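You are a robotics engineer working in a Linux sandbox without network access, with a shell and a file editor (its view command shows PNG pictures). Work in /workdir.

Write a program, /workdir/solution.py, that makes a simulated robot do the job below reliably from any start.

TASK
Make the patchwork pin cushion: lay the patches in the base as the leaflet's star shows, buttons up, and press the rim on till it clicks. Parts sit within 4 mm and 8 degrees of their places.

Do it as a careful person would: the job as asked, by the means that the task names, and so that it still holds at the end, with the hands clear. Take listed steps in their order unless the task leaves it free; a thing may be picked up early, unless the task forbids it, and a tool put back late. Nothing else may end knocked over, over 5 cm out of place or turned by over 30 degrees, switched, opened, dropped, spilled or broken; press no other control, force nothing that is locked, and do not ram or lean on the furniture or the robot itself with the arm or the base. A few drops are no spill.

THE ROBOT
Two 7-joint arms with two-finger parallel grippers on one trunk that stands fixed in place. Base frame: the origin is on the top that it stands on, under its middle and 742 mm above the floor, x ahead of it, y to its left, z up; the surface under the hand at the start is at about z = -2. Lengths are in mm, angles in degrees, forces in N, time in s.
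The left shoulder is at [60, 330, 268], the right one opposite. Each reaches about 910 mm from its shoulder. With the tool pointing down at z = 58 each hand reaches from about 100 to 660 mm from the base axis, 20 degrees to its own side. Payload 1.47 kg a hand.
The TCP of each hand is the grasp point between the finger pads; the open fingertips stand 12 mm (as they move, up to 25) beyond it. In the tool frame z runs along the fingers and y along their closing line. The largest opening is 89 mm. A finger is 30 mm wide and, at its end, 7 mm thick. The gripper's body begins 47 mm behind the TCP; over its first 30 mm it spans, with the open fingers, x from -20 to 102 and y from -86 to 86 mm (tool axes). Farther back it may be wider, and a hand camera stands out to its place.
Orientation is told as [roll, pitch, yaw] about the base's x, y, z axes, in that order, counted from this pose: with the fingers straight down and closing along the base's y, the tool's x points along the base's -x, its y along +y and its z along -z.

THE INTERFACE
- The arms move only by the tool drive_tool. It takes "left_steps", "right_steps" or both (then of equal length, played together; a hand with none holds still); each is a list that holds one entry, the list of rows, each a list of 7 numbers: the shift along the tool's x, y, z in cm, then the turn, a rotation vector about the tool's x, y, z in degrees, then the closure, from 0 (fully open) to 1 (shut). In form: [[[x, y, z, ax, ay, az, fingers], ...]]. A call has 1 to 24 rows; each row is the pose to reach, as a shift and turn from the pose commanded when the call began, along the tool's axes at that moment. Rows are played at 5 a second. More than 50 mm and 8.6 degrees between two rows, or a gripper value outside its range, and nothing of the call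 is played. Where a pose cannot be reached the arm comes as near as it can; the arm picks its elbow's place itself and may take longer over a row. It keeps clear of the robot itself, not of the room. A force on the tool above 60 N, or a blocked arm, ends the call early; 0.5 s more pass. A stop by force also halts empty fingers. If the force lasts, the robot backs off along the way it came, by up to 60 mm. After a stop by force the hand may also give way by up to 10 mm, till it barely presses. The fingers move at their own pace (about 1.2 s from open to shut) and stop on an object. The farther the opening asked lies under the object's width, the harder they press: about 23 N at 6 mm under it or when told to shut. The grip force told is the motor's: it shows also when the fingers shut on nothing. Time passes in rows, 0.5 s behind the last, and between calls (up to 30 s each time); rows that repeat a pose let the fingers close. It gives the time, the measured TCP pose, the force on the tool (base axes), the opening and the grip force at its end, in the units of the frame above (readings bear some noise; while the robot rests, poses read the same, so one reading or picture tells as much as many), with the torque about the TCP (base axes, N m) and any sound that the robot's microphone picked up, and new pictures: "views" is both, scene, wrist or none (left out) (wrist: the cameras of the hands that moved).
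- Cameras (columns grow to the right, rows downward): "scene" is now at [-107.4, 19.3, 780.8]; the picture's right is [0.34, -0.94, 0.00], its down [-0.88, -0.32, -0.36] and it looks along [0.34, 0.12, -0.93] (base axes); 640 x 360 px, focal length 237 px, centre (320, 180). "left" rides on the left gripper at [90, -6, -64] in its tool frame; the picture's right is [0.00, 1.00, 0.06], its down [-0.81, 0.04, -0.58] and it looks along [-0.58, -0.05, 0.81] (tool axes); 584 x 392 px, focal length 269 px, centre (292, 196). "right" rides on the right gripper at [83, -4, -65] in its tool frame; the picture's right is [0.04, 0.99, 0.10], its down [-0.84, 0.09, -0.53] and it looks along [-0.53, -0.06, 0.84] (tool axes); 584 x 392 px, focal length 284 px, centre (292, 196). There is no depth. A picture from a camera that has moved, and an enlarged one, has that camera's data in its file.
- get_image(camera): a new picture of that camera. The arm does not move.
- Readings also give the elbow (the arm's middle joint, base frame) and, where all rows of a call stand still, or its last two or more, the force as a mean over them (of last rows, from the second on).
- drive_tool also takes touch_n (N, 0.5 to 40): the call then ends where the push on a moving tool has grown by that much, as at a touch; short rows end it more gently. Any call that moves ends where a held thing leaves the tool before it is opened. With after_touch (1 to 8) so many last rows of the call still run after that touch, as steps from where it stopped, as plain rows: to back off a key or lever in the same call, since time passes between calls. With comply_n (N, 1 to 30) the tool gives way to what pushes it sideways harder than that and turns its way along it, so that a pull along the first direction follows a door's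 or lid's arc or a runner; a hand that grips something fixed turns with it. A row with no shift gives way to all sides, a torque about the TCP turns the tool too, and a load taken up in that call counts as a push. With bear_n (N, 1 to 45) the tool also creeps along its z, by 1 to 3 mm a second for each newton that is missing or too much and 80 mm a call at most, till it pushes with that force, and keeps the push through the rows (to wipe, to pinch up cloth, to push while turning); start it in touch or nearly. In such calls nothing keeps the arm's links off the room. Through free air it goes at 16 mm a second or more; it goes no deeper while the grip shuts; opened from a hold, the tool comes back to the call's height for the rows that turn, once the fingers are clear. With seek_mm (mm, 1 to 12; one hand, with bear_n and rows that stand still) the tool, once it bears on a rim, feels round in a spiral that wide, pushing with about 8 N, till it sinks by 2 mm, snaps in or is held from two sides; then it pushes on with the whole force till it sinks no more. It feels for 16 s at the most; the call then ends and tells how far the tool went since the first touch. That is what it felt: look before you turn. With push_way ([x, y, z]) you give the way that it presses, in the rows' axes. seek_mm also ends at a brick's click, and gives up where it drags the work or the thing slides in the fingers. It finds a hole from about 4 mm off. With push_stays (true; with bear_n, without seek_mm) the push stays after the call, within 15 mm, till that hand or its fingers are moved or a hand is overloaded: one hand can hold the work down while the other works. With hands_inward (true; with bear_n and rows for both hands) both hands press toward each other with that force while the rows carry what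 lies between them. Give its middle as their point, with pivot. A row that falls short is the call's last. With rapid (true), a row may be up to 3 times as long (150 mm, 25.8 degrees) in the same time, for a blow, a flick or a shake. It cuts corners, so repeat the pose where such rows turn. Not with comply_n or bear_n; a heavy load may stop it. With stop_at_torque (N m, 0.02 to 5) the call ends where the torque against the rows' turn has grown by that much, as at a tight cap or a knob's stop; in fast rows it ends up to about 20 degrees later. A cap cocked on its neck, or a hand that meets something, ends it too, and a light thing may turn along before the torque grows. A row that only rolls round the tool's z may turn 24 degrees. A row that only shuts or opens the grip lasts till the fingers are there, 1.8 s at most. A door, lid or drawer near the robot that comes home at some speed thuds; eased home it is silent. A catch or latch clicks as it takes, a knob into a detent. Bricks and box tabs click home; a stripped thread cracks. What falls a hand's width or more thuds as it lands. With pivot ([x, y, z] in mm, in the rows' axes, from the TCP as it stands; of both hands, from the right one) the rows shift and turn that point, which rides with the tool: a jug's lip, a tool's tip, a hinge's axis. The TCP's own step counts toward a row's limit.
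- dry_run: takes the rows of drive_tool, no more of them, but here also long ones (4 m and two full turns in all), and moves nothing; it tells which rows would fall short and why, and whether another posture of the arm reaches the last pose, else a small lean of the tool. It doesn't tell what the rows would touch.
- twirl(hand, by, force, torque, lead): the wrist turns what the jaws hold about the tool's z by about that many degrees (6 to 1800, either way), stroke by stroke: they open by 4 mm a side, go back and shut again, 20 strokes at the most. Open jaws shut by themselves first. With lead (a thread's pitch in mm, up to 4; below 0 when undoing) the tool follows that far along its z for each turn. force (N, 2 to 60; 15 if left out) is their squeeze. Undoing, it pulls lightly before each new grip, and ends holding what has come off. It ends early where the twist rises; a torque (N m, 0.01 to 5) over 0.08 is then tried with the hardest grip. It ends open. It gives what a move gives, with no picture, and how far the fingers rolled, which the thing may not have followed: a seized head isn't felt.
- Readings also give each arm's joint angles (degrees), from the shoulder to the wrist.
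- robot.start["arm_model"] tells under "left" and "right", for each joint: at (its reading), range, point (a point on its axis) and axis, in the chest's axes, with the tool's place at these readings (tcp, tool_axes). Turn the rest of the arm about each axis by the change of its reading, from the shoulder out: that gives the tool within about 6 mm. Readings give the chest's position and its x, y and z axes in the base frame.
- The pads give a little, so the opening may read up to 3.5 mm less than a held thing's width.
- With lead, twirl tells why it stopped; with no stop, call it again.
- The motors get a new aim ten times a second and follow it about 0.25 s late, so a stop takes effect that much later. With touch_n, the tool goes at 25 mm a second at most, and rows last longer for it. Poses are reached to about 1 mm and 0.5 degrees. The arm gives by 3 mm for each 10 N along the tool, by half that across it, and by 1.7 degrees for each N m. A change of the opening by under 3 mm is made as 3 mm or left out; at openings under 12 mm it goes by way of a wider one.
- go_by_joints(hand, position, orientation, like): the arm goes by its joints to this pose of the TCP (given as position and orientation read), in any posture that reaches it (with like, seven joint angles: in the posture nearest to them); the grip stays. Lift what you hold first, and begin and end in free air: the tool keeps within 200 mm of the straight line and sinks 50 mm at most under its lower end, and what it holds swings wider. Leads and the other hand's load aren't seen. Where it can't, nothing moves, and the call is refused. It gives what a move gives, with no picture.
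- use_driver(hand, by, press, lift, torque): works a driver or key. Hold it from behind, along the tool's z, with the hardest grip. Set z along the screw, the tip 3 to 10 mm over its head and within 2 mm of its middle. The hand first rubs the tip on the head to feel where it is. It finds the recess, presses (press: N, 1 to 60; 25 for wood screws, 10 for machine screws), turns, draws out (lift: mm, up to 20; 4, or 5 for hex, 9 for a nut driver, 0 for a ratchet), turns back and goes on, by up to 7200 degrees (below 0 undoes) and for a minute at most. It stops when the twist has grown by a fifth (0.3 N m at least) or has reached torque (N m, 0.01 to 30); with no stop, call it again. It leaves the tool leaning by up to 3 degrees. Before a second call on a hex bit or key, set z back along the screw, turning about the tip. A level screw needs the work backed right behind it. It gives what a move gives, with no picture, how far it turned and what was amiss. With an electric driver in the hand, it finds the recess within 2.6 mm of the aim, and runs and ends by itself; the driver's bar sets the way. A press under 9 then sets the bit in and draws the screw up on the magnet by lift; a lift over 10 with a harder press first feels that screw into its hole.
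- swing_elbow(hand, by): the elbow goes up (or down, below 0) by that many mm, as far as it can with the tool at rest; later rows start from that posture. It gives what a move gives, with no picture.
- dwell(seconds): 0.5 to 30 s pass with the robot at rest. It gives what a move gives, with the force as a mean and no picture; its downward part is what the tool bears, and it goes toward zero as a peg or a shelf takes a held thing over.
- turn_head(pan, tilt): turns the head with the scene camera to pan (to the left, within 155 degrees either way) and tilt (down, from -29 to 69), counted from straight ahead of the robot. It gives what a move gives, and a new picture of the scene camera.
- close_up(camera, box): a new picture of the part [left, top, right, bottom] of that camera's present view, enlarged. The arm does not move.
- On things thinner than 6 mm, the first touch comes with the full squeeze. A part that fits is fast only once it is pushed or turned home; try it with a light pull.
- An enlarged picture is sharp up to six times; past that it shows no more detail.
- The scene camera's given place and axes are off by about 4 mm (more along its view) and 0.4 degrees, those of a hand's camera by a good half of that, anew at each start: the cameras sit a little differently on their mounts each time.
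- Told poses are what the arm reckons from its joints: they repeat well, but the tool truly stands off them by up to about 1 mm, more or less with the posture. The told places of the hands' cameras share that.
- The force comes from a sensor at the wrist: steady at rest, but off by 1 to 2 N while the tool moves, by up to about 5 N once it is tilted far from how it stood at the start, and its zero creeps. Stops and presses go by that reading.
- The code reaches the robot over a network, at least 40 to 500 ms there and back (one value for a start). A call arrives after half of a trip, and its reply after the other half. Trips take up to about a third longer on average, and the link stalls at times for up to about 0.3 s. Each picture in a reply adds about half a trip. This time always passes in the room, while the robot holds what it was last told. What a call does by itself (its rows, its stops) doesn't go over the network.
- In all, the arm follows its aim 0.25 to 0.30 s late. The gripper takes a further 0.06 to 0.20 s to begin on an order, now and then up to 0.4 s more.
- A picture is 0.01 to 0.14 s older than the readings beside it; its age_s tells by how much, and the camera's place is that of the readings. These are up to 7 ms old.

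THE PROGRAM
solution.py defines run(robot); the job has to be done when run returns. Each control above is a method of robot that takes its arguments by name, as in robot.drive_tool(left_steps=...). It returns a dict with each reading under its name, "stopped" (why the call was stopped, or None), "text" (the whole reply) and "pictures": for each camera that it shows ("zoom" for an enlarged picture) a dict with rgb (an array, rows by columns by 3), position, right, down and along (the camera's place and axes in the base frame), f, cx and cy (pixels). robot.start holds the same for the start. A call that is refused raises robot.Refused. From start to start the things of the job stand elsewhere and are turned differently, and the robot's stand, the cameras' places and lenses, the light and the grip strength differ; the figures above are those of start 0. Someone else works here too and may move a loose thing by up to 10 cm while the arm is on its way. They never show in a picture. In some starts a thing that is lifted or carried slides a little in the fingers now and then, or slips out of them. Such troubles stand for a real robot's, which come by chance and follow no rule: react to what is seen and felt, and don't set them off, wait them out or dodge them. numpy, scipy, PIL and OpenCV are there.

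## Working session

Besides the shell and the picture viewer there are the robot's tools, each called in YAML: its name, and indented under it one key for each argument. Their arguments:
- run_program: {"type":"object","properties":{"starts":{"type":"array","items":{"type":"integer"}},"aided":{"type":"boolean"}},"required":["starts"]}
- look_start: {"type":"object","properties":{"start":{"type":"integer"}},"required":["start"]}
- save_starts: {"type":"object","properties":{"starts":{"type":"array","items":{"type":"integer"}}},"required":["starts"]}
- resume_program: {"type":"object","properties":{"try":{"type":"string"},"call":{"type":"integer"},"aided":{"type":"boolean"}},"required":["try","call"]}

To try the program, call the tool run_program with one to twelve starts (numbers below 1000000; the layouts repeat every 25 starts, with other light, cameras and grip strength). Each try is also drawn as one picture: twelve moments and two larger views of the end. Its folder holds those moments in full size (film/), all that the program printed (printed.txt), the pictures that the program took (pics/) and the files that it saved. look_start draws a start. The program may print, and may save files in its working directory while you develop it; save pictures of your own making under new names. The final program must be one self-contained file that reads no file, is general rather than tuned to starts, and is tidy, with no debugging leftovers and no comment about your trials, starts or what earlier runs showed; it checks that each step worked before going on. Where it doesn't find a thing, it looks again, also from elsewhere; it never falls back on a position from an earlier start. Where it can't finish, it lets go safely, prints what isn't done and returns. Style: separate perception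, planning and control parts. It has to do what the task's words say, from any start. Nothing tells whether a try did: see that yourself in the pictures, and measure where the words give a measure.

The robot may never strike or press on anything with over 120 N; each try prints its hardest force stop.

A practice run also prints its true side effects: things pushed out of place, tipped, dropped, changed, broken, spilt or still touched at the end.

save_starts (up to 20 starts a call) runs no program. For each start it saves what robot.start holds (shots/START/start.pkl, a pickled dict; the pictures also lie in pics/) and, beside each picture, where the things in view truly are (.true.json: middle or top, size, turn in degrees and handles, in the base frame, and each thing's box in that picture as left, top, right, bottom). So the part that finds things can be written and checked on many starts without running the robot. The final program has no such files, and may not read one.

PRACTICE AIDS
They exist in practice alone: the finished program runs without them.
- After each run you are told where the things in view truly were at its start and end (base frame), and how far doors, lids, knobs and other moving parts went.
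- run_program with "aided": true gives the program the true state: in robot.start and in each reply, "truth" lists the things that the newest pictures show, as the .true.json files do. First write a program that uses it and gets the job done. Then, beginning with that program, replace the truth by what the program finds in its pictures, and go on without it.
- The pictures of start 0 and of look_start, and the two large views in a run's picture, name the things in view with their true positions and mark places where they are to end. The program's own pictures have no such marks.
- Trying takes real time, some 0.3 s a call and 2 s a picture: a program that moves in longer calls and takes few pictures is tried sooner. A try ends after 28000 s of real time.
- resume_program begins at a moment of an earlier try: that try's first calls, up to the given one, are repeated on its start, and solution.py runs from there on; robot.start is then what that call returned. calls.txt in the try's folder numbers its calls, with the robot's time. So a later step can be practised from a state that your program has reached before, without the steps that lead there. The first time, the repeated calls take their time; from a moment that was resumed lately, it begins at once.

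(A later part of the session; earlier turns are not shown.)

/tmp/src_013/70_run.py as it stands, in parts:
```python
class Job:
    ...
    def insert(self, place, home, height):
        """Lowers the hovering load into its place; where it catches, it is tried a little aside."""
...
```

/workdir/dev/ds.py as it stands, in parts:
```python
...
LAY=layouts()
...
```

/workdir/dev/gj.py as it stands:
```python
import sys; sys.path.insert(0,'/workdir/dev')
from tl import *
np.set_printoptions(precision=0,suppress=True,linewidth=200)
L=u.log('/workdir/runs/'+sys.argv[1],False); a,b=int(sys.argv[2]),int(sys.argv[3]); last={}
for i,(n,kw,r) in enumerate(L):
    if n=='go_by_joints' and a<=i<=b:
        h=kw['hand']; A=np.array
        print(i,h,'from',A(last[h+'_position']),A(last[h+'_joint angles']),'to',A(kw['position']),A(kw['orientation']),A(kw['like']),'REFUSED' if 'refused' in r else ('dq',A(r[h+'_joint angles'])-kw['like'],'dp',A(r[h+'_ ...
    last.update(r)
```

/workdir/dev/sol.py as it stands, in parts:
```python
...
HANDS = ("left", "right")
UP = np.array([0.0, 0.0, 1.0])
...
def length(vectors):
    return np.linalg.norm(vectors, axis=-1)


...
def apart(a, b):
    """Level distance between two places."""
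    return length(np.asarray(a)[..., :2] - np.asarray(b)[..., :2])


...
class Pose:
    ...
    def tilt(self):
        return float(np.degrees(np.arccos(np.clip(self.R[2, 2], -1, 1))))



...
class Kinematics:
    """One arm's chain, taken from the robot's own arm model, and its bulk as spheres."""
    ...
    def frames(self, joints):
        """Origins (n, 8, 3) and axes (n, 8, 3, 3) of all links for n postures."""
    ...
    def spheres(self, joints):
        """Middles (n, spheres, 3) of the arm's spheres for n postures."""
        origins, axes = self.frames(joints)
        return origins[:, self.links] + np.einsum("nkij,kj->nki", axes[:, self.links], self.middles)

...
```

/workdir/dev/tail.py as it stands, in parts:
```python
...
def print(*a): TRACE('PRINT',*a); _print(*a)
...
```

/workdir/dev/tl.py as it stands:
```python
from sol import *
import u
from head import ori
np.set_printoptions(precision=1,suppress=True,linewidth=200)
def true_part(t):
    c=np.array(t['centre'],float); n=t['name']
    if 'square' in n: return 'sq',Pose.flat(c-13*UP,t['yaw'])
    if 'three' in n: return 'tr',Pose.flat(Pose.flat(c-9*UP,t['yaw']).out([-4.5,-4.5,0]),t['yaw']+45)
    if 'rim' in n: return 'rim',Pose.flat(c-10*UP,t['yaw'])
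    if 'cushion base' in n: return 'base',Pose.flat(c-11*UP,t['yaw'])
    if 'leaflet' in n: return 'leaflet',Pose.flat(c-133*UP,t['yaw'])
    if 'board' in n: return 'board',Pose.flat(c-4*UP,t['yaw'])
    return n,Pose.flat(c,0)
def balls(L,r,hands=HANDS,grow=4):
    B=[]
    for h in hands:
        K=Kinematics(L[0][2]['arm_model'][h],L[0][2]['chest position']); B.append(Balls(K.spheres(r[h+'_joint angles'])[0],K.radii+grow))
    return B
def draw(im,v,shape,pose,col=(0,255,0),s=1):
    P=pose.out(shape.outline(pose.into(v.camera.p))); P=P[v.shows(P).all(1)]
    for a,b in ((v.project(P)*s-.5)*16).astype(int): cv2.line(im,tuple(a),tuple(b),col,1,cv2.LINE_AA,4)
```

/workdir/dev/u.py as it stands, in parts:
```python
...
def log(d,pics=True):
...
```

```bash
cd /workdir && cat src/40_kin* src/42_room*; cat dev/build.sh; cat /tmp/s.py /tmp/g.py dev/rim.sh dev/ex9.py; ls dev; ls
```

```text
# ---------------------------------------------------------------------------------------------
# Planning
# ---------------------------------------------------------------------------------------------

class Kinematics:
    """One arm's chain, taken from the robot's own arm model, and its bulk as spheres."""

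    FLANGE = np.diag([-1.0, -1.0, 1.0])
    # Link (0 is the fixed foot, 7 the tool), middle in that link's frame, radius.
    SPHERES = (
        (0, (0, 0, -250), 64), (0, (0, 0, -190), 52), (0, (0, 0, -130), 52),
        (1, (0, 0, -70), 54), (1, (0, -12, 0), 58), (1, (0, 40, 0), 54), (2, (0, 78, 0), 54),
        (2, (0, 88, 60), 46), (2, (0, 84, 125), 50), (2, (0, 40, 125), 54), (2, (0, 0, 145), 54),
        (3, (0, 0, 205), 50), (3, (30, 0, 255), 54), (3, (52, 0, 293), 52),
        (4, (0, -38, 0), 48), (4, (0, -75, 0), 48), (4, (-35, -84, 50), 42),
        (4, (-72, -76, 105), 46), (4, (-77, -38, 110), 46),
        (4, (-77, 0, 130), 46), (4, (-77, 0, 185), 44),
        (5, (0, 0, -115), 44), (5, (0, -35, -65), 40), (5, (0, -48, 0), 44),
        (6, (0, 5, 0), 45), (6, (-45, 0, -10), 48), (6, (-76, 0, -20), 48),
        (6, (-76, 0, 40), 44), (6, (-76, 0, 85), 44),
        (7, (0, 0, -125), 48), (7, (0, 25, -90), 40), (7, (0, -25, -90), 40),
        (7, (55, 0, -115), 32), (7, (80, 22, -75), 30), (7, (80, -22, -75), 30),
        (7, (0, 32, -45), 26), (7, (0, -32, -45), 26), (7, (0, 0, -5), 34),
    )

    def __init__(self, model, chest):
        points, axes = [], []
        unwound = Pose(np.zeros(3), np.eye(3))
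        for point, axis, reading in zip(model["point"], model["axis"], model["at"]):
            points.append(unwound.out(point))
            axes.append(unwound.R @ axis)
            back = from_rotvec(-reading * unit(np.array(axis)))
            unwound = unwound @ Pose(point - back @ point, back)
        self.signs = np.sign(np.sum(axes, axis=1))
        self.range = np.array(model["range"], float)
        self.shoulder = points[0] + chest
        self.upper = points[3] - points[0]
        self.fore = points[4] - points[3]
        self.hand = unwound.out(model["tcp"]) - points[4]
        self.links, middles, self.radii = (np.array(c) for c in zip(*self.SPHERES))
        self.middles = middles * [1, self.signs[0], 1]  # the two arms mirror each other

    def frames(self, joints):
        """Origins (n, 8, 3) and axes (n, 8, 3, 3) of all links for n postures."""
        angles = np.atleast_2d(joints) * self.signs
        axes = [np.broadcast_to(np.eye(3), (len(angles), 3, 3))]
        for i in range(7):
            axes.append(axes[-1] @ turn(1 if i % 2 else 2, angles[:, i]))
        axes[7] = axes[7] @ self.FLANGE
        shoulder = np.broadcast_to(self.shoulder, (len(angles), 3))
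        elbow = shoulder + axes[3] @ self.upper
        wrist = elbow + axes[4] @ self.fore
        tcp = wrist + axes[6] @ self.hand
        return np.stack([shoulder] * 4 + [elbow, wrist, wrist, tcp], 1), np.stack(axes, 1)

    def tool(self, joints):
        origins, axes = self.frames(joints)
        return Pose(origins[0, 7], axes[0, 7])

    def spheres(self, joints):
        """Middles (n, spheres, 3) of the arm's spheres for n postures."""
        origins, axes = self.frames(joints)
        return origins[:, self.links] + np.einsum("nkij,kj->nki", axes[:, self.links], self.middles)

    def postures(self, pose, step=2.0, spare=3.0):
        """A sample (n, 7) of all postures that reach a tool pose inside the joints' ranges."""
        flange = pose.R @ self.FLANGE
        seen = flange.T @ (self.shoulder - pose.p)
        q7 = wrap(np.arange(-180.0, 180.0, step) - heading(seen))
        back = turn(2, q7) @ seen + self.hand
        upper, fore = length(self.upper), length(self.fore)
        cosine = (length(back) ** 2 - upper ** 2 - fore ** 2) / (2 * upper * fore)
        straight = np.arctan2(self.upper[0], self.upper[2]) - np.arctan2(self.fore[0], self.fore[2])
        q4 = np.degrees(straight + np.arccos(np.clip(cosine, -1, 1)))
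        behind = -(turn(1, -q4) @ self.upper) - self.fore
        sine = -back[:, 1] / behind[:, 0]
        good = (np.abs(cosine) < 0.995) & (np.abs(sine) < 1)
        q5 = np.degrees(np.arcsin(sine[good]))
        q5 = np.concatenate([q5, 180.0 - q5])
        q4, q7, back, behind = (np.concatenate([v[good]] * 2) for v in (q4, q7, back, behind))
        q6 = np.degrees(np.arctan2(behind[:, 0] * np.cos(np.radians(q5)), behind[:, 2])
                        - np.arctan2(back[:, 0], back[:, 2]))
        m = flange @ turn(2, -q7) @ turn(1, -q6) @ turn(2, -q5) @ turn(1, -q4)
        q1 = np.degrees(np.arctan2(m[:, 1, 2], m[:, 0, 2]))
        q2 = np.degrees(np.arccos(np.clip(m[:, 2, 2], -1, 1)))
        q3 = np.degrees(np.arctan2(m[:, 2, 1], -m[:, 2, 0]))
        found = np.concatenate([np.stack([q1, q2, q3, q4, q5, q6, q7], 1),
                                np.stack([q1 + 180, -q2, q3 + 180, q4, q5, q6, q7], 1)])
        found = wrap(found * self.signs)
        inside = (found > self.range[:, 0] + spare) & (found < self.range[:, 1] - spare)
        return found[inside.all(axis=1) & (np.abs(found[:, 2]) < 120.0)]  # the elbow stays on top


LEAFLET = (Block(Pose(np.array([0.0, -19.0, 134.0]), turn(0, -30.3)), (210, 3, 151)),
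           Block(Pose(np.array([0.0, 45.0, 95.0]), turn(0, 16.7)), (126, 15, 100)))


class Room:
    """The free space of one arm: it keeps off the table's things, the other arm and itself."""

    def __init__(self, kinematics, scene, other_arm, load=np.zeros((0, 3))):
        self.kinematics, self.load = kinematics, load
        self.table, self.base = scene.table, scene.first("base")
        self.bodies = [other_arm, HEAD, *POST]
        if scene.leaflet is not None:
            self.bodies += [replace(block, pose=scene.leaflet @ block.pose) for block in LEAFLET]
        links = np.concatenate([kinematics.links, np.full(len(load), 8)])
        self.radii = np.concatenate([kinematics.radii, np.zeros(len(load))])
        self.margins = np.select([links == 0, links <= 2], [-np.inf, 12.0], 24.0)
        self.hand = links >= 7
        self.fingers = np.arange(len(links)) >= len(kinematics.links) - 3
        self.heights = np.select([links <= 2, links <= 6], [-np.inf, 75.0], 50.0)
        near, far = links[:, None], links[None]
        self.pairs = np.nonzero((near <= 2) & (far >= 5) | (near <= 4) & (far >= 7))

    def gaps(self, postures, working=False):
        """The room left in each posture: to each body, the table, the surroundings and the arm itself.

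        At work, fingers and load may go down to the table.
        """
        origins, axes = self.kinematics.frames(postures)
        spheres = np.concatenate([self.kinematics.spheres(postures),
                                  origins[:, 7:] + self.load @ axes[:, 7].swapaxes(1, 2)], axis=1)
        margins = np.where(working & self.hand, 14.0, self.margins)
        gaps = [body.distance(spheres) - margins for body in self.bodies]
        height = spheres[..., 2] - self.table - np.where(working & self.fingers, -np.inf, self.heights)
        inside = WORK_RADIUS - apart(spheres, self.base.pose.p) if self.base else -np.inf
        aloft = np.minimum(height - 220.0, 680.0 - apart(spheres, self.kinematics.shoulder))
        gaps = [gap - self.radii for gap in (*gaps, height, np.maximum(inside, aloft))]
        a, b = self.pairs
        gaps.append(length(spheres[:, a] - spheres[:, b]) - self.radii[a] - self.radii[b] - 20.0)
        return np.stack([gap.min(axis=1) for gap in gaps], axis=1)

    def spare(self, postures, working=False):
        return self.gaps(postures, working).min(axis=1)

    def strain(self, postures):
        """How awkward postures are: twisted, stretched or near a joint's end."""
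        low, high = self.kinematics.range.T
        to_end = np.minimum(postures - low, high - postures)
        return (0.25 * np.abs(postures[:, 2]) + 0.2 * np.abs(postures[:, 4])
                + 4.0 * np.maximum(18.0 - to_end, 0.0).sum(axis=1)
                + 4.0 * np.maximum(np.abs(postures[:, 3] - 105.0) - 47.0, 0.0)
                + 0.5 * np.maximum(15.0 - postures[:, 5], 0.0))

    def ways_in(self, high, low):
        """The postures at the pose `high` that can go straight on to `low`, and their costs."""
        above, below = self.kinematics.postures(high), self.kinematics.postures(low)
        if not len(above) or not len(below):
            return np.zeros((0, 7)), np.zeros(0)
        leeway = np.array([20.0, 50.0, 25.0, 70.0, 30.0, 50.0, 30.0])
        change = cdist(above / leeway, below / leeway)
        below = below[change.argmin(axis=1)]
        cost = np.maximum(self.strain(above), self.strain(below)) + 1e3 * (change.min(axis=1) > 1.3)
        best = np.argsort(cost)[:120:2]
        above, below, cost = above[best], below[best], cost[best]
        spare = np.minimum(self.spare(above, working=True), self.spare(below, working=True))
        good = (spare > 0.0) & (cost < 1e3)
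        return above[good], (cost + 3.0 * np.maximum(25.0 - spare, 0.0))[good]


JOINT_WEIGHTS = np.array([1.0, 1.0, 0.8, 0.8, 0.5, 0.5, 0.3])


def travel(starts, goals):
    """The effort (starts, goals) of going from each posture to each other."""
    return cdist(np.atleast_2d(starts) * JOINT_WEIGHTS, np.atleast_2d(goals) * JOINT_WEIGHTS)


def regular(postures):
    """Whether the arm can be sent to these postures; it can only pass through a straight wrist."""
    return (np.abs(postures[..., 5]) > 26.0) | (np.abs(np.abs(postures[..., 4]) - 85.0) > 32.0)


class Router:
    """Finds a chain of straight joint moves between two postures."""

    def __init__(self, room, start, goal):
        self.room, self.start, self.goal = room, start, goal
        self.least = np.minimum(0.0, room.gaps(np.array([start, goal])).min(axis=0) - 1.0)
        self.random = np.random.default_rng(0)

    def sweep(self, a, b):
        return np.linspace(a, b, int(travel(a, b)[0, 0] / 2.0) + 3)

    def trace(self, a, b):
        return self.room.kinematics.frames(self.sweep(a, b))[0][:, 7]

    def passable(self, a, b):
        return (self.room.gaps(self.sweep(a, b)) > self.least).all()

    def effort(self, path):
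        """Short ways and low ways are best: what slips should not fall far."""
        traces = [self.trace(a, b) for a, b in zip(path, path[1:])]
        return (sum(travel(a, b)[0, 0] for a, b in zip(path, path[1:]))
                + sum(length(np.diff(t, axis=0) * [0.2, 0.2, 0.6]).sum() for t in traces))

    def detour(self):
        """A way over a single posture between, if there is one."""
        spreads = np.repeat([3.0, 8.0, 20.0, 40.0], 60)[:, None]
        vias = (self.start + self.goal) / 2 + spreads * self.random.normal(size=(len(spreads), 7))
        vias = self.within_range(vias)
        paths = [[self.start, via, self.goal] for via in vias[(self.room.spare(vias) > 0.0) & regular(vias)]]
        return next((path for path in sorted(paths, key=self.effort)
                     if self.passable(*path[:2]) and self.passable(*path[1:])), None)

    def within_range(self, postures):
        return np.clip(postures, *(self.room.kinematics.range + [6.0, -6.0]).T)

    def explore(self):
        """Grows random trees from both ends till they see each other."""
        trees = [[[self.start]], [[self.goal]]]
        for attempt in range(3000):
            own, other = trees[attempt % 2], trees[1 - attempt % 2]
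            between = self.start + self.random.random() * (self.goal - self.start)
            aim = self.within_range(between + self.random.normal(0.0, 45.0, 7))
            branch = own[travel([path[-1] for path in own], aim).argmin()]
            step = (aim - branch[-1]) * min(1.0, 20.0 / travel(branch[-1], aim)[0, 0])
            if regular(branch[-1] + step) and self.passable(branch[-1], branch[-1] + step):
                own.append(branch + [branch[-1] + step])
                back = other[travel([path[-1] for path in other], own[-1][-1]).argmin()]
                if self.passable(own[-1][-1], back[-1]):
                    return (own[-1] + back[::-1])[::1 if attempt % 2 == 0 else -1]
        return None

    def tighten(self, path):
        for _ in range(40 * (len(path) - 1)):
            i = self.random.integers(1, len(path) - 1)
            before, via, after = path[i - 1:i + 2]
            if len(path) > 3 and self.passable(before, after):
                del path[i]
                continue
            pull = self.random.random() * ((before + after) / 2 - via)
            moved = self.within_range(via + pull * self.random.integers(0, 2, 7)
                                      + self.random.normal(0.0, 2.0, 7))
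            if (self.effort([before, moved, after]) < self.effort([before, via, after])
                    and regular(moved) and self.passable(before, moved) and self.passable(moved, after)):
                path[i] = moved
        return path

    def hops(self, a, b):
        """Splits a move till the tool keeps near the straight line in each part."""
        trace = self.trace(a, b)
        bow = length(trace - np.linspace(trace[0], trace[-1], len(trace))).max()
        stops = a + np.outer([0.5, 0.6, 0.4, 0.7, 0.3, 0.8, 0.2], b - a)
        stops = stops[regular(stops)]
        if not len(stops) or bow < 130.0 and trace[:, 2].min() > min(trace[0, 2], trace[-1, 2]) - 30.0:
            return [b]
        return self.hops(a, stops[0]) + self.hops(stops[0], b)

    def route(self):
        """The postures to go through, or None."""
        path = [self.start, self.goal]
        if not self.passable(*path):
            path = self.detour() or self.explore()
            if path is None:
                return None
            path = self.tighten(path)
        return [hop for a, b in zip(path, path[1:]) for hop in self.hops(a, b)]
#!/bin/bash
# build.sh dev : traced build ; build.sh final : clean build
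cd /workdir; cat src/[0-9]*.py dev/trace.py > dev/sol.py
if [ "$1" = dev ]; then shift; cat dev/sol.py dev/logger.py "$@" dev/tail.py > solution.py; fi
if [ "$1" = final ]; then cat src/[0-9]*.py | grep -v '^ *TRACE(' > solution.py; fi
import sys,glob; sys.path.insert(0,'dev')
from tl import *
import re
np.set_printoptions(precision=0)
for d in sorted(glob.glob('runs/%s*'%sys.argv[1])):
    L=u.log(d,False); last={}
    for i,(n,kw,r) in enumerate(L):
        h=kw.get('hand') or ('left' if 'left_steps' in kw else 'right')
        A=np.array
        if n=='drive_tool' and 'out of reach' in r.get('text','') or 'blocked' in (r.get('stopped') or ''):
            print(d[5:],i,n,h,A(last[h+'_position']),A(last[h+'_orientation']),A(last[h+'_joint angles']),'->',A(r[h+'_position']),A(r[h+'_joint angles']),A(kw.get('like',[])),A(r[h+'_wrist_force']))
            print('     ',[l[:260] for l in r['text'].split('\n') if 'reach' in l or 'blocked' in l])
        last.update(r)
import sys,glob; sys.path.insert(0,'dev')
from tl import *
np.set_printoptions(precision=0)
OK=[];NO=[]
for d in sorted(glob.glob('runs/%s*'%sys.argv[1])):
    L=u.log(d,False); last={}
    K={h:Kinematics(L[0][2]['arm_model'][h],L[0][2]['chest position']) for h in HANDS}
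    for i,(n,kw,r) in enumerate(L):
        if n=='go_by_joints':
            h=kw['hand']; a=np.array(last[h+'_joint angles']); b=np.array(kw['like'])
            tr=K[h].frames(np.linspace(a,b,30))[0][:,7]; bow=length(tr-np.linspace(tr[0],tr[-1],30)).max(); sink=min(tr[0,2],tr[-1,2])-tr[:,2].min()
            rm=Room(K[h],Scene(),Balls(np.array([[5000.,0,0]]),np.array([1.]))); S=K[h].spheres(np.linspace(a,b,30)); p,q=rm.pairs; own=(length(S[:,p]-S[:,q])-rm.radii[p]-rm.radii[q]).min(1)
            post=(np.min([x.distance(S) for x in POST],0)-rm.radii)[:,3:].min()
            row=(d[5:],i,h[0],a,b,'bow %.0f sink %.0f own %.0f %.0f post %.0f'%(bow,sink,own.min(),own[-1],post))
            if 'refused' in r: NO.append(row)
            else: OK.append(row+(np.abs(np.array(r[h+'_joint angles'])-b).max(),))
        last.update(r)
for r in NO: print(*r)
print(len(OK)); print('far off:')
for r in OK:
    if r[-1]>15: print(*r)
print(sum(60<abs(r[4][4])<110 and abs(r[4][5])<25 for r in OK))
# rim.sh run [n] : the rim part of traces
for d in runs/$1*; do echo "== $d"; sed -n '/inspect rim/,$p' $d/trace.txt | grep -E "inspect rim|lower|hook|press|PRINT|STOP" | head -${2:-8} | sed -E 's/ [0-9]+s / /; s/inspect rim <[^>]*>/insp/; s/lower <[^ ]* [^ ]* ([^ ]*) [^>]*>/low \1/; s/ +/ /g' | cut -c1-90 | tr '\n' '|'; echo; done

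# resume at the rim step
def run(robot):
    start=dict(robot.start); start['pictures']={h:robot.get_image(camera=h)['pictures'][h] for h in HANDS}
    class R2:
        def __getattr__(s,n): return start if n=='start' else getattr(robot,n)
    job=Job(R2()); w=job.worker; sc=w.scene
    w.get_ready(); w.survey(); w.look_at_base(); b=sc.base
    sc.parts=[p for p in sc.parts if p.kind not in STAR]+[Part(k,b@p.home,CERTAIN,p) for k in STAR for p in STAR[k]]
    w.get_ready=lambda:0; job.star_is_checked=False
    job.work(); job.withdraw(); print(job.report())
build.sh
calf.py
calp.py
carry.py
ds.py
ed.py
ev.py
ex1.py
ex2.py
ex3.py
ex4.py
ex5.py
ex6.py
ex7.py
ex8.py
ex9.py
exh.py
gj.py
head.py
held.py
kin0.py
lay.png
lay.py
lay.txt
lay2.py
leaf.py
logger.py
m.png
m2.png
meas.py
mont.py
ov.py
ov2.py
ov3.py
pic.py
rim.sh
scenes0.png
scenes18.png
scenes9.png
sol.py
summ.py
t1.py
t2.py
t3.py
t4.py
t5.py
t6.py
t7.py
t8.py
tail.py
tl.py
tr.py
trace.py
truth.py
u.py
up.py
dev
pics
runs
shots
solution.py
src
start0
```

```bash
cd /workdir && python3 /tmp/s.py 028 2>&1 | cut -c1-330 | head -40; python3 /tmp/g.py 028 | cut -c1-250; cat dev/tr.py dev/tl.py dev/u.py dev/trace.py dev/logger.py dev/tail.py dev/ds.py
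```

```text
028_start24 293 drive_tool right [ 194. -338.   50.] [ 0. 52. 16.] [100.  77. -81. 148.  45. 100. 119.] -> [ 176. -343.   35.] [102.  77. -78. 152.  48.  98. 119.] [] [ 0. -1.  1.]
      ["right hand out of reach, approached as far as the arm can: row 16 (row 16: the arm would meet the robot's body; short by 4.0 mm and 0.0 degrees)"]
028_start24 294 drive_tool right [ 176. -343.   35.] [ 0. 52. 16.] [102.  77. -78. 152.  48.  98. 119.] -> [ 176. -343.   35.] [102.  77. -78. 152.  48.  98. 119.] [] [ 0. -1.  1.]
      ["right hand out of reach, approached as far as the arm can: row 1 (row 1: the arm would meet the robot's body; short by 14.0 mm and 0.0 degrees)"]
028_start24 295 drive_tool right [ 176. -343.   35.] [ 0. 52. 16.] [102.  77. -78. 152.  48.  98. 119.] -> [ 176. -343.   35.] [102.  77. -78. 152.  48.  98. 119.] [] [ 0. -1.  1.]
      ["right hand out of reach, approached as far as the arm can: row 1 (row 1: the arm would meet the robot's body; short by 14.0 mm and 0.0 degrees)"]
028_start24 296 drive_tool right [ 176. -343.   35.] [ 0. 52. 16.] [102.  77. -78. 152.  48.  98. 119.] -> [ 176. -343.   35.] [102.  77. -78. 152.  48.  98. 119.] [] [ 0. -1.  1.]
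      ["right hand out of reach, approached as far as the arm can: row 1 (row 1: the arm would meet the robot's body; short by 14.0 mm and 0.0 degrees)"]
028_start24 297 drive_tool right [ 176. -343.   35.] [ 0. 52. 16.] [102.  77. -78. 152.  48.  98. 119.] -> [ 176. -343.   35.] [102.  77. -78. 152.  48.  98. 119.] [] [ 0. -1.  1.]
      ["right hand out of reach, approached as far as the arm can: row 1 (row 1: the arm would meet the robot's body; short by 14.0 mm and 0.0 degrees)"]
028_start24 298 drive_tool right [ 176. -343.   35.] [ 0. 52. 16.] [102.  77. -78. 152.  48.  98. 119.] -> [ 176. -343.   35.] [102.  77. -78. 152.  48.  98. 119.] [] [ 0. -1.  1.]
      ["right hand out of reach, approached as far as the arm can: row 1 (row 1: the arm would meet the robot's body; short by 14.0 mm and 0.0 degrees)"]
028_start24 299 drive_tool right [ 176. -343.   35.] [ 0. 52. 16.] [102.  77. -78. 152.  48.  98. 119.] -> [ 176. -343.   35.] [102.  77. -78. 152.  48.  98. 119.] [] [ 0. -1.  1.]
      ["right hand out of reach, approached as far as the arm can: row 1 (row 1: the arm would meet the robot's body; short by 14.0 mm and 0.0 degrees)"]
028_start24 300 drive_tool right [ 176. -343.   35.] [ 0. 52. 16.] [102.  77. -78. 152.  48.  98. 119.] -> [ 176. -343.   35.] [102.  77. -78. 152.  48.  98. 119.] [] [ 0. -1.  1.]
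      ["right hand out of reach, approached as far as the arm can: row 1 (row 1: the arm would meet the robot's body; short by 14.0 mm and 0.0 degrees)"]
028_start24 301 drive_tool right [ 176. -343.   35.] [ 0. 52. 16.] [102.  77. -78. 152.  48.  98. 119.] -> [ 176. -343.   35.] [102.  77. -78. 152.  48.  98. 119.] [] [ 0. -1.  1.]
      ["right hand out of reach, approached as far as the arm can: row 1 (row 1: the arm would meet the robot's body; short by 14.0 mm and 0.0 degrees)"]
028_start24 302 drive_tool right [ 176. -343.   35.] [ 0. 52. 16.] [102.  77. -78. 152.  48.  98. 119.] -> [ 176. -343.   35.] [102.  77. -78. 152.  48.  98. 119.] [] [ 0. -1.  1.]
      ["right hand out of reach, approached as far as the arm can: row 1 (row 1: the arm would meet the robot's body; short by 14.0 mm and 0.0 degrees)"]
028_start24 303 drive_tool right [ 176. -343.   35.] [ 0. 52. 16.] [102.  77. -78. 152.  48.  98. 119.] -> [ 176. -343.   35.] [102.  77. -78. 152.  48.  98. 119.] [] [ 1. -1.  1.]
      ["right hand out of reach, approached as far as the arm can: row 1 (row 1: the arm would meet the robot's body; short by 14.0 mm and 0.0 degrees)"]
028_start24 304 drive_tool right [ 176. -343.   35.] [ 0. 52. 16.] [102.  77. -78. 152.  48.  98. 119.] -> [ 176. -343.   35.] [102.  77. -78. 152.  48.  98. 119.] [] [ 1. -1.  1.]
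      ["right hand out of reach, approached as far as the arm can: row 1 (row 1: the arm would meet the robot's body; short by 14.0 mm and 0.0 degrees)"]
028_start24 305 drive_tool right [ 176. -343.   35.] [ 0. 52. 16.] [102.  77. -78. 152.  48.  98. 119.] -> [ 176. -343.   35.] [102.  77. -78. 152.  48.  98. 119.] [] [ 0. -1.  1.]
      ["right hand out of reach, approached as far as the arm can: row 1 (row 1: the arm would meet the robot's body; short by 14.0 mm and 0.0 degrees)"]
028_start18 91 r [  33.  -10.    2.  157. -127.  -31.   38.] [ 30.  27.  45. 118. -71.  31.  82.] bow 61 sink 5 own 107 178 post 69
028_start18 94 r [   8.   30.   38.  123. -116.  -29.    6.] [ -2.  83.  89. 104. -65.  62. -37.] bow 84 sink 15 own 167 188 post 120
833
far off:
028_start17 390 r [ 62.  10. -24.  96. -11.  79. 131.] [ 51.   1. -56.  95.  -7.  79. 117.] bow 34 sink 0 own 181 184 post 207 15.550000000000004
028_start22 28 l [   2.   -8.   -0.  146.   -0.   42. -142.] [  38.   -1.    8.  138.    0.   43. -102.] bow 31 sink 0 own 146 165 post 166 15.058418115859194
0
# tr.py run word from to : truth of things through calls
import sys; sys.path.insert(0,'/workdir/dev')
from tl import *
L=u.log('/workdir/runs/'+sys.argv[1],False); a,b=int(sys.argv[3]),int(sys.argv[4]); last={}
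for i,(n,kw,r) in enumerate(L):
    last.update(r)
    if a<=i<=b:
        h=kw.get('hand') or ('left' if 'left_steps' in kw else 'right' if 'right_steps' in kw else kw.get('camera'))
        s=''
        if h in HANDS: s='%s %s %s o%.1f F%s T%s'%(h[0],np.array(last[h+'_position']),np.array(last[h+'_orientation']),last[h+'_opening'],np.array(last[h+'_wrist_force']),last[h+'_wrist_torque'])
        print(i,n[:8],'%.1f'%last['time'],s,[(t['centre'],t['yaw'],t.get('size'),{k:v for k,v in t.items() if k not in ('centre','yaw','size','name','box')}) for t in r.get('truth') or [] if sys.argv[2] in t['name']][:int(sys.argv[5]) if len(sys.argv)>5 else 20],(r.get('stopped') or r.get('refused') or '')[:70])
from sol import *
import u
from head import ori
np.set_printoptions(precision=1,suppress=True,linewidth=200)
def true_part(t):
    c=np.array(t['centre'],float); n=t['name']
    if 'square' in n: return 'sq',Pose.flat(c-13*UP,t['yaw'])
    if 'three' in n: return 'tr',Pose.flat(Pose.flat(c-9*UP,t['yaw']).out([-4.5,-4.5,0]),t['yaw']+45)
    if 'rim' in n: return 'rim',Pose.flat(c-10*UP,t['yaw'])
    if 'cushion base' in n: return 'base',Pose.flat(c-11*UP,t['yaw'])
    if 'leaflet' in n: return 'leaflet',Pose.flat(c-133*UP,t['yaw'])
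    if 'board' in n: return 'board',Pose.flat(c-4*UP,t['yaw'])
    return n,Pose.flat(c,0)
def balls(L,r,hands=HANDS,grow=4):
    B=[]
    for h in hands:
        K=Kinematics(L[0][2]['arm_model'][h],L[0][2]['chest position']); B.append(Balls(K.spheres(r[h+'_joint angles'])[0],K.radii+grow))
    return B
def draw(im,v,shape,pose,col=(0,255,0),s=1):
    P=pose.out(shape.outline(pose.into(v.camera.p))); P=P[v.shows(P).all(1)]
    for a,b in ((v.project(P)*s-.5)*16).astype(int): cv2.line(im,tuple(a),tuple(b),col,1,cv2.LINE_AA,4)
import json,cv2,numpy as np
def load(f):
    p=json.load(open(f+'.json')); p={k:(np.array(v) if isinstance(v,list) else v) for k,v in p.items()}; p['rgb']=cv2.imread(f+'.png')[:,:,::-1].copy(); return p
def proj(p,P):
    d=np.asarray(P,float)-p['position']; z=d@p['along']
    return np.stack([p['cx']+p['f']*(d@p['right'])/z, p['cy']+p['f']*(d@p['down'])/z],-1)
def back(p,uv,z):
    uv=np.asarray(uv,float)
    r=p['along']+((uv[...,0]-p['cx'])/p['f'])[...,None]*p['right']+((uv[...,1]-p['cy'])/p['f'])[...,None]*p['down']
    return p['position']+r*((z-p['position'][2])/r[...,2])[...,None]
def rect(p,c,yaw,half,s):
    a=np.radians(yaw); n=int(2*half*s)
    u,v=np.meshgrid((np.arange(n)+.5)/s-half,half-(np.arange(n)+.5)/s)
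    P=np.array(c)+u[...,None]*[np.cos(a),np.sin(a),0]+v[...,None]*[-np.sin(a),np.cos(a),0]
    q=proj(p,P).astype('f4')-.5
    return cv2.remap(p['rgb'],q[...,0],q[...,1],cv2.INTER_CUBIC)
def grid(im,half,s,step):
    im=im.copy(); o=im.copy()
    for k in range(-int(half//step),int(half//step)+1):
        x=int((half+k*step)*s); cv2.line(o,(x,0),(x,9999),(0,255,255),1); cv2.line(o,(0,x),(9999,x),(0,255,255),1)
    return cv2.addWeighted(im,.7,o,.3,0)
def save(f,im): cv2.imwrite(f,np.clip(im,0,255).astype('u1')[:,:,::-1])
import pickle,glob,os
def log(d,pics=True):
    f=open(d+'/log.pkl','rb'); L=[]
    while True:
        try: L.append(pickle.load(f))
        except Exception: break
    if pics:
        ix=d+'/index.pkl'
        try: S=pickle.load(open(f'/tmp/ix_{os.path.basename(d)}.pkl','rb'))
        except Exception:
            S={int(cv2.imread(x).sum(dtype=np.int64)):os.path.abspath(x) for x in glob.glob(d+'/pics/*.png')}; pickle.dump(S,open(f'/tmp/ix_{os.path.basename(d)}.pkl','wb'))
        class Pic(dict):
            def __missing__(s,k):
                if k=='rgb': return cv2.imread(s['file'])[:,:,::-1].copy()
                raise KeyError(k)
        for n,kw,r in L:
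            for c in r.get('pictures',{}):
                r['pictures'][c]=Pic(r['pictures'][c],file=S.get(r['pictures'][c]['sum']))
    return L
def things(L):
    th={}
    for n,kw,r in L:
        for t in r.get('truth') or []: th[(t['name'],tuple(t['centre']))]=t
    return list(th.values())

np.set_printoptions(precision=1,suppress=True,linewidth=200)
_tf=[None,0,0.]
def _fmt(x):
    if isinstance(x,Pose): return '<%.1f %.1f %.1f y%.1f t%.1f>'%(*x.p,x.yaw,x.tilt)
    if isinstance(x,Fit): return 'fit%s s%.2f v%.2f'%(_fmt(x.pose),x.score,x.seen)
    if isinstance(x,(float,np.floating)): return '%.1f'%x
    return str(x)
def TRACE(*a):
    s=' '.join(map(_fmt,a))
    if _tf[0]: _tf[0].write('#%d %.0fs %s\n'%(_tf[1],_tf[2],s)); _tf[0].flush()
    else: _print(s)
_print=print

import pickle as _pk, time as _tm
class Logged:
    def __init__(s,robot):
        s._r=robot; s.start=robot.start; s.Refused=robot.Refused; s._f=open('log.pkl','wb'); s._put('start',{},robot.start)
    def _put(s,name,kw,r):
        r=dict(r)
        if 'pictures' in r: r['pictures']={c:{**{k:v for k,v in p.items() if k!='rgb'},'sum':int(np.asarray(p['rgb']).sum(dtype=np.int64))} for c,p in r['pictures'].items()}
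        _pk.dump((name,kw,r),s._f); s._f.flush()
    def __getattr__(s,name):
        f=getattr(s._r,name)
        def g(**kw):
            try: r=f(**kw)
            except s._r.Refused as e: s._put(name,kw,{'refused':str(e)}); raise
            s._put(name,kw,r); return r
        return g

_run=run
def print(*a): TRACE('PRINT',*a); _print(*a)
def run(robot):
    _tf[0]=open('trace.txt','w'); _tf[1]=-1
    put=Logged._put
    def _put(s,n,kw,r): _tf[1]+=1; _tf[2]=r.get('time',_tf[2]); put(s,n,kw,r); r.get('heard') and TRACE('HEARD',r['heard']); (r.get('stopped') and 'as much as was asked' not in r['stopped']) and TRACE('STOP',n,r['stopped'])
    Logged._put=_put
    _run(Logged(robot))
import sys,glob; sys.path.insert(0,'/workdir/dev')
from tl import *
import sol
F=sol._fmt
sol.TRACE=lambda *a:None
import pickle,os
def layouts():
    if os.path.exists('/tmp/lay.pkl'): return pickle.load(open('/tmp/lay.pkl','rb'))
    D={}
    import json
    for n in range(65):
        for f in glob.glob(f'/workdir/shots/{n}/pics/*.true.json'):
            j=json.load(open(f)); D.setdefault(n%25,[]).extend(j if isinstance(j,list) else j.get('things',[]))
    for d in glob.glob('/workdir/runs/02[234]*'):
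        D[int(d.split('start')[1])%25]+=u.things(u.log(d,False)[:22])
    for n in D:
        K=[]
        for t in D[n]:
            if not any(k['name']==t['name'] and apart(k['centre'],t['centre'])<10 for k in K): K.append(t)
        D[n]=K
    pickle.dump(D,open('/tmp/lay.pkl','wb')); return D
LAY=layouts()
def surveys(pat='02[234]*'):
    for d in sorted(glob.glob('/workdir/runs/'+pat)):
        L=u.log(d); s=int(d.split('start')[1]); T=[true_part(t) for t in LAY[s%25]]
        i=[k for k,l in enumerate(L) if l[0]=='turn_head'][0]; B=balls(L,L[i][2]); V=[View.of(L[i][2]['pictures']['scene']).behind(B)]
        k=i+1
        while k<len(L) and L[k][0]=='close_up': V.append(View.of(L[k][2]['pictures']['zoom']).behind(B)); k+=1
        H=[]; last={}
        for j,(n,kw,r) in enumerate(L[:27]):
            last.update(r)
            if j>=k and n=='close_up' and kw['camera']!='scene' and '022' not in d:
                h=kw['camera']; tool=Pose(np.array(last[h+'_position']),ori(last[h+'_orientation']))
                H.append(View.of(r['pictures']['zoom']).behind(finger_bulk(tool,last[h+'_opening'])+[Balls(b.middles[:11],b.radii[:11]) for b in balls(L,last)]))
        yield s,T,V,H
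class Replay:
    def __init__(s,d):
        s.d='/workdir/runs/'+d; s.L=u.log(s.d); s.start=s.L[0][2]; s.link=Link(s); s.arms={h:Arm(s.link,h) for h in HANDS}
        for a in s.arms.values():
            a.calibrate(a.lens)
            if a.camera_error is None: a.camera_error=np.zeros(3)
        s.T=open(s.d+'/trace.txt').read().split('\n')
    def at(s,c):
        for l in s.L[:c+1]: s.link.readings.update(l[2])
        arm=s.arms[s.L[c][1]['camera']]; tool=arm.pose; v=View.of(list(s.L[c][2]['pictures'].values())[0])
        return arm,replace(v,camera=v.camera.moved(-tool.R@arm.camera_error)).behind(finger_bulk(tool,arm.opening)),s.L[c][2].get('truth')
```

```bash
cd /workdir && sed -n '/^#7[0-9] /,$p' runs/028_start18/trace.txt | cut -c1-260 | head -60; python3 dev/gj.py 028_start18 70 100 | cut -c1-260
```

```text
#71 119s plainly fit<264.3 135.3 32.7 y-91.0 t0.1> s0.66 v0.72 fit<264.4 135.4 33.0 y-90.8 t0.3> s0.66 v0.72
#71 119s load fit<264.3 135.3 32.7 y-91.0 t0.1> s0.66 v0.72 <-0.0 -0.1 0.0 y0.2 t0.0>
#72 119s base fit<310.9 179.0 3.4 y88.8 t0.0> s0.74 v0.56 <-0.0 -0.0 0.3 y-0.0 t0.0>
#74 124s lower <-0.0 -0.1 -0.1 y0.2 t0.1> [0.3 1.  0.6]
#75 126s slid <-0.3 0.4 -0.2 y-0.3 t0.1> [0.6 1.7 0.3]
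#78 129s base fit<310.8 178.9 3.2 y88.8 t0.0> s0.72 v0.62 <-0.1 0.1 -0.1 y-0.0 t0.0>
#78 129s laid blue fit<261.2 130.8 13.2 y-92.3 t0.0> s0.63 v0.93 <0.5 1.1 -0.0 y-1.1 t0.0> 98
#84 144s levels fit<14.9 -206.2 -4.8 y74.6 t0.0> s0.65 v1.00 fit<15.3 -206.3 3.2 y71.0 t0.0> s0.42 v1.00
#84 144s plainly fit<14.9 -206.2 -4.8 y74.6 t0.0> s0.65 v1.00 fit<14.8 -206.1 -5.8 y74.7 t0.4> s0.67 v1.00
#84 144s inspect blue <17.8 -207.2 3.0 y74.3 t0.0> fit<14.9 -206.2 -4.8 y74.6 t0.0> s0.65 v1.00
#86 150s pick touch True 0.3 30.0
#88 153s gripped 13.7 16.1 <14.8 -206.0 -4.8 y74.6 t0.0>
#91 157s visit failed go_by_joints was refused: it found no way there; nothing moved [ 29.9  26.8  44.7 117.8 -71.1  31.4  82.4]
#94 162s visit failed go_by_joints was refused: it found no way there; nothing moved [ -1.5  82.7  89.  103.6 -65.3  62.  -36.9]
#95 163s PRINT Setback: go_by_joints was refused: it found no way there; nothing moved
#96 165s PRINT Setback: the place is out of reach
#97 166s PRINT Setback: the place is out of reach
#98 167s PRINT Setback: the place is out of reach
#99 169s PRINT Setback: the place is out of reach
#100 170s PRINT Setback: the place is out of reach
#101 171s PRINT Setback: the place is out of reach
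#102 173s PRINT Setback: the place is out of reach
#103 174s PRINT Setback: the place is out of reach
#104 175s PRINT Setback: the place is out of reach
#105 177s PRINT Setback: the place is out of reach
#106 178s PRINT Setback: the place is out of reach
#107 179s PRINT Setback: the place is out of reach
#107 179s PRINT Not done: the rim has not clicked; parts not laid: 1 x blue, 4 x red, 4 x cream, 1 x yellow, 1 x rim.
79 left from [262. 130. 125.] [ 30. -20.  21. 153.  -4.  57. 141.] to [457. 466. 281.] [ -3. -12. -47.] [ 28. -19. -47. 122.  -2.  69. 115.] ('dq', array([-4.,  1.,  3., -0.,  2.,  0., -2.]), 'dp', array([-0., -1.,  0.]), 4.0)
80 left from [456. 465. 281.] [ 24. -18. -44. 122.  -0.  69. 114.] to [ 35. 849. 320.] [  0. -16.   1.] [  25.  -18. -115.   92.    0.   80.   90.] ('dq', array([-1., -1.,  2., -0., -2.,  0.,  1.]), 'dp', array([ 2., -0.,  0.]), 3.0)
81 right from [  34. -849.  320.] [  22.  -20. -111.   92.   -2.   80.  -87.] to [ 424. -822.  377.] [  42.  -14. -147.] [ 40. -13. -84. 109. -50.  39. -56.] ('dq', array([-1.,  1.,  0.,  0.,  1., -1., -1.]), 'dp', array([-1., -1., -0.]), 2.7)
82 right from [ 422. -823.  376.] [ 39. -12. -84. 110. -49.  39. -57.] to [329. -18. 165.] [ 34.  -5. -11.] [  69.   -2.  -40.  138. -128.  -27.   -6.] ('dq', array([-4.,  1.,  4., -0.,  1., -1., -1.]), 'dp', array([ 1., -0., -0.]), 3.5)
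83 right from [330. -18. 165.] [  65.   -2.  -37.  137. -127.  -28.   -7.] to [  55. -186.  116.] [ 0. 30. 29.] [  81.    2.  -22.  150. -161.  -56.   16.] ('dq', array([-6., -0.,  6., -0., -0., -0.,  1.]), 'dp', array([0., 0., 0.]), 2.3)
90 right from [  52. -185.  108.] [  79.    4.  -19.  150. -160.  -55.   15.] to [177. -64. 112.] [ 15.  23. -47.] [  34.  -10.    0.  157. -127.  -31.   38.] ('dq', array([-1.,  0.,  1., -0., -0., -0.,  0.]), 'dp', array([0., 1., 0.]), 1.9)
91 right from [178. -63. 112.] [  33.  -10.    2.  157. -127.  -31.   38.] to [261. 225. 116.] [  -0.   30. -136.] [ 30.  27.  45. 118. -71.  31.  82.] REFUSED
93 right from [178. -63. 112.] [  33.  -10.    2.  157. -127.  -31.   39.] to [242. 131. 133.] [ 39.  30. -13.] [   6.   31.   40.  123. -118.  -28.    8.] ('dq', array([ 2., -1., -2.,  0.,  2., -1., -1.]), 'dp', array([-1.,  0.,  0.]), 3.2)
94 right from [241. 132. 133.] [   8.   30.   38.  123. -116.  -29.    6.] to [266. 225. 116.] [ -0.  31. -46.] [ -2.  83.  89. 104. -65.  62. -37.] REFUSED
```

```bash
cd /workdir && cat > /tmp/lay.py <<'E'
import sys; sys.path.insert(0,'/workdir/dev')
from ds import *
for n in range(25):
    T=[true_part(t) for t in LAY[n]]
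    b=[p for k,p in T if k=='base'][0]; r=[p for k,p in T if k=='rim'][0]; l=[p for k,p in T if k=='leaflet'][0]
    hard=[(k,int(p.p[0]),int(p.p[1]),int(min(apart(p.p,[60,330]),apart(p.p,[60,-330])))) for k,p in T if k in('sq','tr') and (p.p[0]<130 or min(apart(p.p,[60,330]),apart(p.p,[60,-330]))<200)]
    print(n,'base',b.p.astype(int),'rim',r.p.astype(int),'leaf',l.p[:2].astype(int),int(l.yaw),hard)
E
python3 /tmp/lay.py
```

```text
0 base [263 174   6] rim [ 360 -179    6] leaf [602 233] -86 [('sq', 86, -82, 249), ('tr', -2, -186, 156), ('tr', 187, 421, 156), ('tr', 205, 318, 145)]
1 base [ 342 -149    1] rim [ 520 -388    0] leaf [660  19] -72 [('sq', 197, -470, 195)]
2 base [592  -8   2] rim [515 272   1] leaf [249 -12] 82 []
3 base [318  72   4] rim [ 398 -276    4] leaf [651 145] -99 [('sq', 70, -204, 126), ('tr', -42, -214, 154)]
4 base [297  55   0] rim [ 483 -205    0] leaf [620 186] -84 [('sq', 180, 359, 123), ('sq', 151, -221, 141), ('tr', 184, 288, 131), ('tr', 192, -334, 132)]
5 base [327 155   7] rim [ 429 -140    7] leaf [673 196] -94 [('sq', 109, -218, 122), ('tr', 222, 396, 175)]
6 base [567  13   3] rim [519 305   2] leaf [225   4] 77 []
7 base [567  20   6] rim [478 371   5] leaf [240 -73] 85 []
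8 base [266  55  -1] rim [ 431 -176   -1] leaf [569 194] -79 [('sq', 165, 364, 110), ('sq', 33, -214, 119), ('tr', 165, 293, 111), ('tr', 193, 192, 191), ('tr', 124, -222, 125)]
9 base [562  79   1] rim [467 360   1] leaf [213  -3] 89 []
10 base [308   7   2] rim [ 447 -304    1] leaf [647  93] -92 [('sq', 251, 327, 191), ('sq', -1, -224, 122), ('tr', 241, 257, 195), ('tr', 185, -202, 178), ('tr', 100, -235, 103)]
11 base [ 543 -215    1] rim [756   4   1] leaf [357  74] 27 [('sq', 246, -341, 186), ('tr', 188, -264, 144)]
12 base [606 -23   5] rim [523 335   4] leaf [264 -44] 90 []
13 base [577 -22   7] rim [508 250   6] leaf [255 -57] 85 []
14 base [ 538 -136    3] rim [353  80   3] leaf [ 243 -314] 104 []
15 base [ 522 -267    2] rim [742 -73   2] leaf [352  35] 9 [('sq', 219, -387, 168), ('sq', 200, -289, 145), ('tr', 171, -197, 173)]
16 base [577  33   4] rim [467 316   4] leaf [237 -12] 90 []
17 base [233 116  -1] rim [ 310 -216   -1] leaf [552 144] -90 [('sq', 189, 438, 168), ('sq', 29, -155, 177), ('tr', 176, 368, 122), ('tr', 186, 263, 143), ('tr', 0, -227, 118)]Traceback (most recent call last):
  File "/tmp/lay.py", line 5, in <module>
    b=[p for k,p in T if k=='base'][0]; r=[p for k,p in T if k=='rim'][0]; l=[p for k,p in T if k=='leaflet'][0]
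                                                                             ~~~~~~~~~~~~~~~~~~~~~~~~~~~~~~~~^^^
IndexError: list index out of range
```

```bash
cd /workdir && cat > /tmp/g2.py <<'E'
import sys,glob; sys.path.insert(0,'dev')
from tl import *
np.set_printoptions(precision=0)
for d in sorted(glob.glob('runs/02[2-8]*')):
    try: L=u.log(d,False)
    except Exception: continue
    last={}
    if 'arm_model' not in L[0][2]: continue
    K={h:Kinematics(L[0][2]['arm_model'][h],L[0][2]['chest position']) for h in HANDS}
    for i,(n,kw,r) in enumerate(L):
        if n=='go_by_joints':
            h=kw['hand']; a=np.array(last[h+'_joint angles']); b=np.array(kw['like'])
            O,A=K[h].frames(np.linspace(a,b,30)); tr=O[:,7]; bow=length(tr-np.linspace(tr[0],tr[-1],30)).max(); sink=min(tr[0,2],tr[-1,2])-tr[:,2].min()
            loaded=last[h+'_grip_force']>4
            up=A[0,7].T@UP; tilt=np.degrees(np.arccos(np.clip((A[:,7]@up)[:,2],-1,1)))
            S=K[h].spheres(np.linspace(a,b,30)); low=(S[:,11:,2]-K[h].radii[11:]).min(1)
            if 'refused' in r or (loaded and (a[5]*b[5]<0 or b[5]<0 or tilt.max()>30)):
                print(d[5:],i,h[0],'L' if loaded else '-',a,b,'bow %.0f sink %.0f tilt %.0f/%.0f low %.0f %.0f %.0f'%(bow,sink,tilt.max(),tilt[-1],low[0],low.min(),low[-1]),r.get('refused','')[:30])
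        last.update(r)
E
python3 /tmp/g2.py
```

```text
022_start12 1004 r - [ 149.  -46.    1.  153.   16.   86. -133.] [123. -22. -32. 137.  10.  74. -82.] bow 56 sink 0 tilt 16/16 low 201 193 193 it found no way there; nothing
022_start4 255 r - [ 47. -15. -11. 150.  80.  -1.  20.] [ 31. -31. -25. 164. 163. -46. -62.] bow 118 sink 1 tilt 45/45 low 177 82 82 it found no way there; nothing
022_start4 256 r - [ 47. -15. -11. 150.  80.  -1.  20.] [ 59. -43. -40. 167. 147. -53. -51.] bow 102 sink 0 tilt 45/45 low 177 82 82 it found no way there; nothing
022_start4 263 r - [ 48. -40. -53. 162. 155. -49. -80.] [ 77. -55. -51. 170. 134. -62. -16.] bow 10 sink 0 tilt 12/12 low 77 71 71 it found no way there; nothing
022_start4 264 r - [ 48. -40. -53. 162. 155. -49. -80.] [ 77. -55. -51. 170. 134. -62. -31.] bow 10 sink 0 tilt 12/12 low 77 71 71 it found no way there; nothing
022_start6 105 l L [ 18.  51.  -8.  92.   8. -13.   2.] [ 23.  38.   7.  82.  18.  47. -58.] bow 36 sink 3 tilt 29/29 low 71 69 120 
022_start8 82 l L [  68.  -47.  -62.  161.  142.  -63. -119.] [ 97. -14. -53. 156.  95.  -3. -43.] bow 97 sink 5 tilt 39/39 low 82 63 67 it found no way there; nothing
022_start8 84 l L [  68.  -47.  -62.  161.  142.  -63. -119.] [ 37. -38.   0. 158.  95. -14.  11.] bow 92 sink 0 tilt 59/59 low 82 82 273 it found no way there; nothing
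022_start8 86 l L [  68.  -47.  -62.  161.  142.  -63. -119.] [ 109.   -2.  -66.  147.   92.   -7. -126.] bow 99 sink 18 tilt 44/44 low 82 64 90 it found no way there; nothing
022_start8 88 l L [  68.  -47.  -62.  161.  142.  -63. -119.] [111.  -4. -67. 142. 105.   6. -26.] bow 109 sink 18 tilt 43/43 low 82 63 110 it found no way there; nothing
022_start8 90 l L [  68.  -47.  -62.  161.  142.  -63. -119.] [112.  -5. -69. 143. 112.  -7.  15.] bow 82 sink 18 tilt 30/30 low 82 64 101 it found no way there; nothing
022_start8 93 l L [  68.  -47.  -62.  161.  142.  -63. -119.] [ 10. -36.  -8. 159.  93.  -9. -25.] bow 58 sink 1 tilt 61/61 low 82 81 238 it found no way there; nothing
022_start8 95 l L [  68.  -47.  -62.  161.  142.  -63. -119.] [107. -16. -79. 135.  93.   2. -73.] bow 98 sink 16 tilt 60/60 low 82 66 174 it found no way there; nothing
022_start8 97 l L [  68.  -47.  -62.  161.  142.  -63. -119.] [  82.   -8.  -59.  124.  114.  -19. -101.] bow 71 sink 0 tilt 64/64 low 82 82 257 
022_start8 98 l L [  85.   -9.  -61.  123.  115.  -20. -102.] [ 96.  31. -55.  87.  86.  24. -83.] bow 107 sink 0 tilt 25/24 low 258 258 382 it found no way there; nothing
022_start8 100 l L [  85.   -8.  -61.  123.  115.  -20. -102.] [134.  17. -88. 141.  82.  14. -99.] bow 45 sink 0 tilt 30/30 low 257 121 121 it found no way there; nothing
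022_start8 102 l L [  85.   -8.  -61.  123.  115.  -20. -102.] [133.   8. -90. 140.  77.  14. -27.] bow 45 sink 0 tilt 34/34 low 257 128 128 it found no way there; nothing
022_start8 105 l L [  85.   -8.  -61.  123.  115.  -20. -102.] [ 49. -16. -32. 147.  70.  -0.  -6.] bow 19 sink 0 tilt 49/49 low 257 197 197 it found no way there; nothing
022_start8 107 l L [  85.   -8.  -61.  123.  115.  -20. -102.] [ 45. -15. -26. 144.  68.  -1. -34.] bow 19 sink 0 tilt 25/25 low 257 224 224 it found no way there; nothing
022_start8 109 l L [  85.   -8.  -61.  123.  115.  -20. -102.] [106.   8. -63. 136.  58.   4. -80.] bow 45 sink 0 tilt 30/30 low 257 156 156 it found no way there; nothing
022_start8 111 l L [  85.   -8.  -61.  123.  115.  -20. -102.] [ 112.    6.  -68.  135.   66.    8. -108.] bow 46 sink 0 tilt 38/38 low 257 159 159 it found no way there; nothing
022_start8 113 l L [  85.   -8.  -61.  123.  115.  -20. -102.] [ 41. -17. -27. 147.  69.   3.  21.] bow 21 sink 0 tilt 67/67 low 257 204 204 it found no way there; nothing
022_start8 116 l L [  85.   -8.  -61.  123.  115.  -20. -102.] [ 32. -15. -20. 146.  77.   7.  -3.] bow 21 sink 0 tilt 57/57 low 257 200 200 it found no way there; nothing
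022_start8 118 l L [  85.   -8.  -61.  123.  115.  -20. -102.] [ 81.   7. -53. 113. 114.  -2. -93.] bow 12 sink 0 tilt 11/11 low 257 257 299 
022_start8 119 l L [ 80.   7. -52. 113. 114.  -2. -93.] [ 92.  25. -87. 113. 100.  35. -70.] bow 19 sink 2 tilt 5/5 low 298 296 325 
022_start8 121 l L [  98.   43. -115.  125.   82.   64.  -47.] [  92.   69. -101.  141.   61.   90.  -33.] bow 36 sink 0 tilt 54/54 low 299 70 70 
022_start8 171 r L [  74.  -14.    8.  158. -170.  -46. -158.] [  74.    2.  -11.  138. -169.  -42. -112.] bow 16 sink 0 tilt 5/5 low 74 74 77 
022_start8 172 r L [  68.    2.   -5.  138. -169.  -42. -112.] [  74.   13.  -23.  123. -156.  -42.  -78.] bow 7 sink 0 tilt 4/4 low 77 77 81 
028_start18 90 r L [  79.    4.  -19.  150. -160.  -55.   15.] [  34.  -10.    0.  157. -127.  -31.   38.] bow 36 sink 5 tilt 16/16 low 78 73 82 
028_start18 91 r L [  33.  -10.    2.  157. -127.  -31.   38.] [ 30.  27.  45. 118. -71.  31.  82.] bow 61 sink 5 tilt 16/16 low 83 78 86 it found no way there; nothing
028_start18 93 r L [  33.  -10.    2.  157. -127.  -31.   39.] [   6.   31.   40.  123. -118.  -28.    8.] bow 28 sink 13 tilt 22/22 low 82 69 102 
028_start18 94 r L [   8.   30.   38.  123. -116.  -29.    6.] [ -2.  83.  89. 104. -65.  62. -37.] bow 84 sink 15 tilt 33/33 low 103 71 86 it found no way there; nothing
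```

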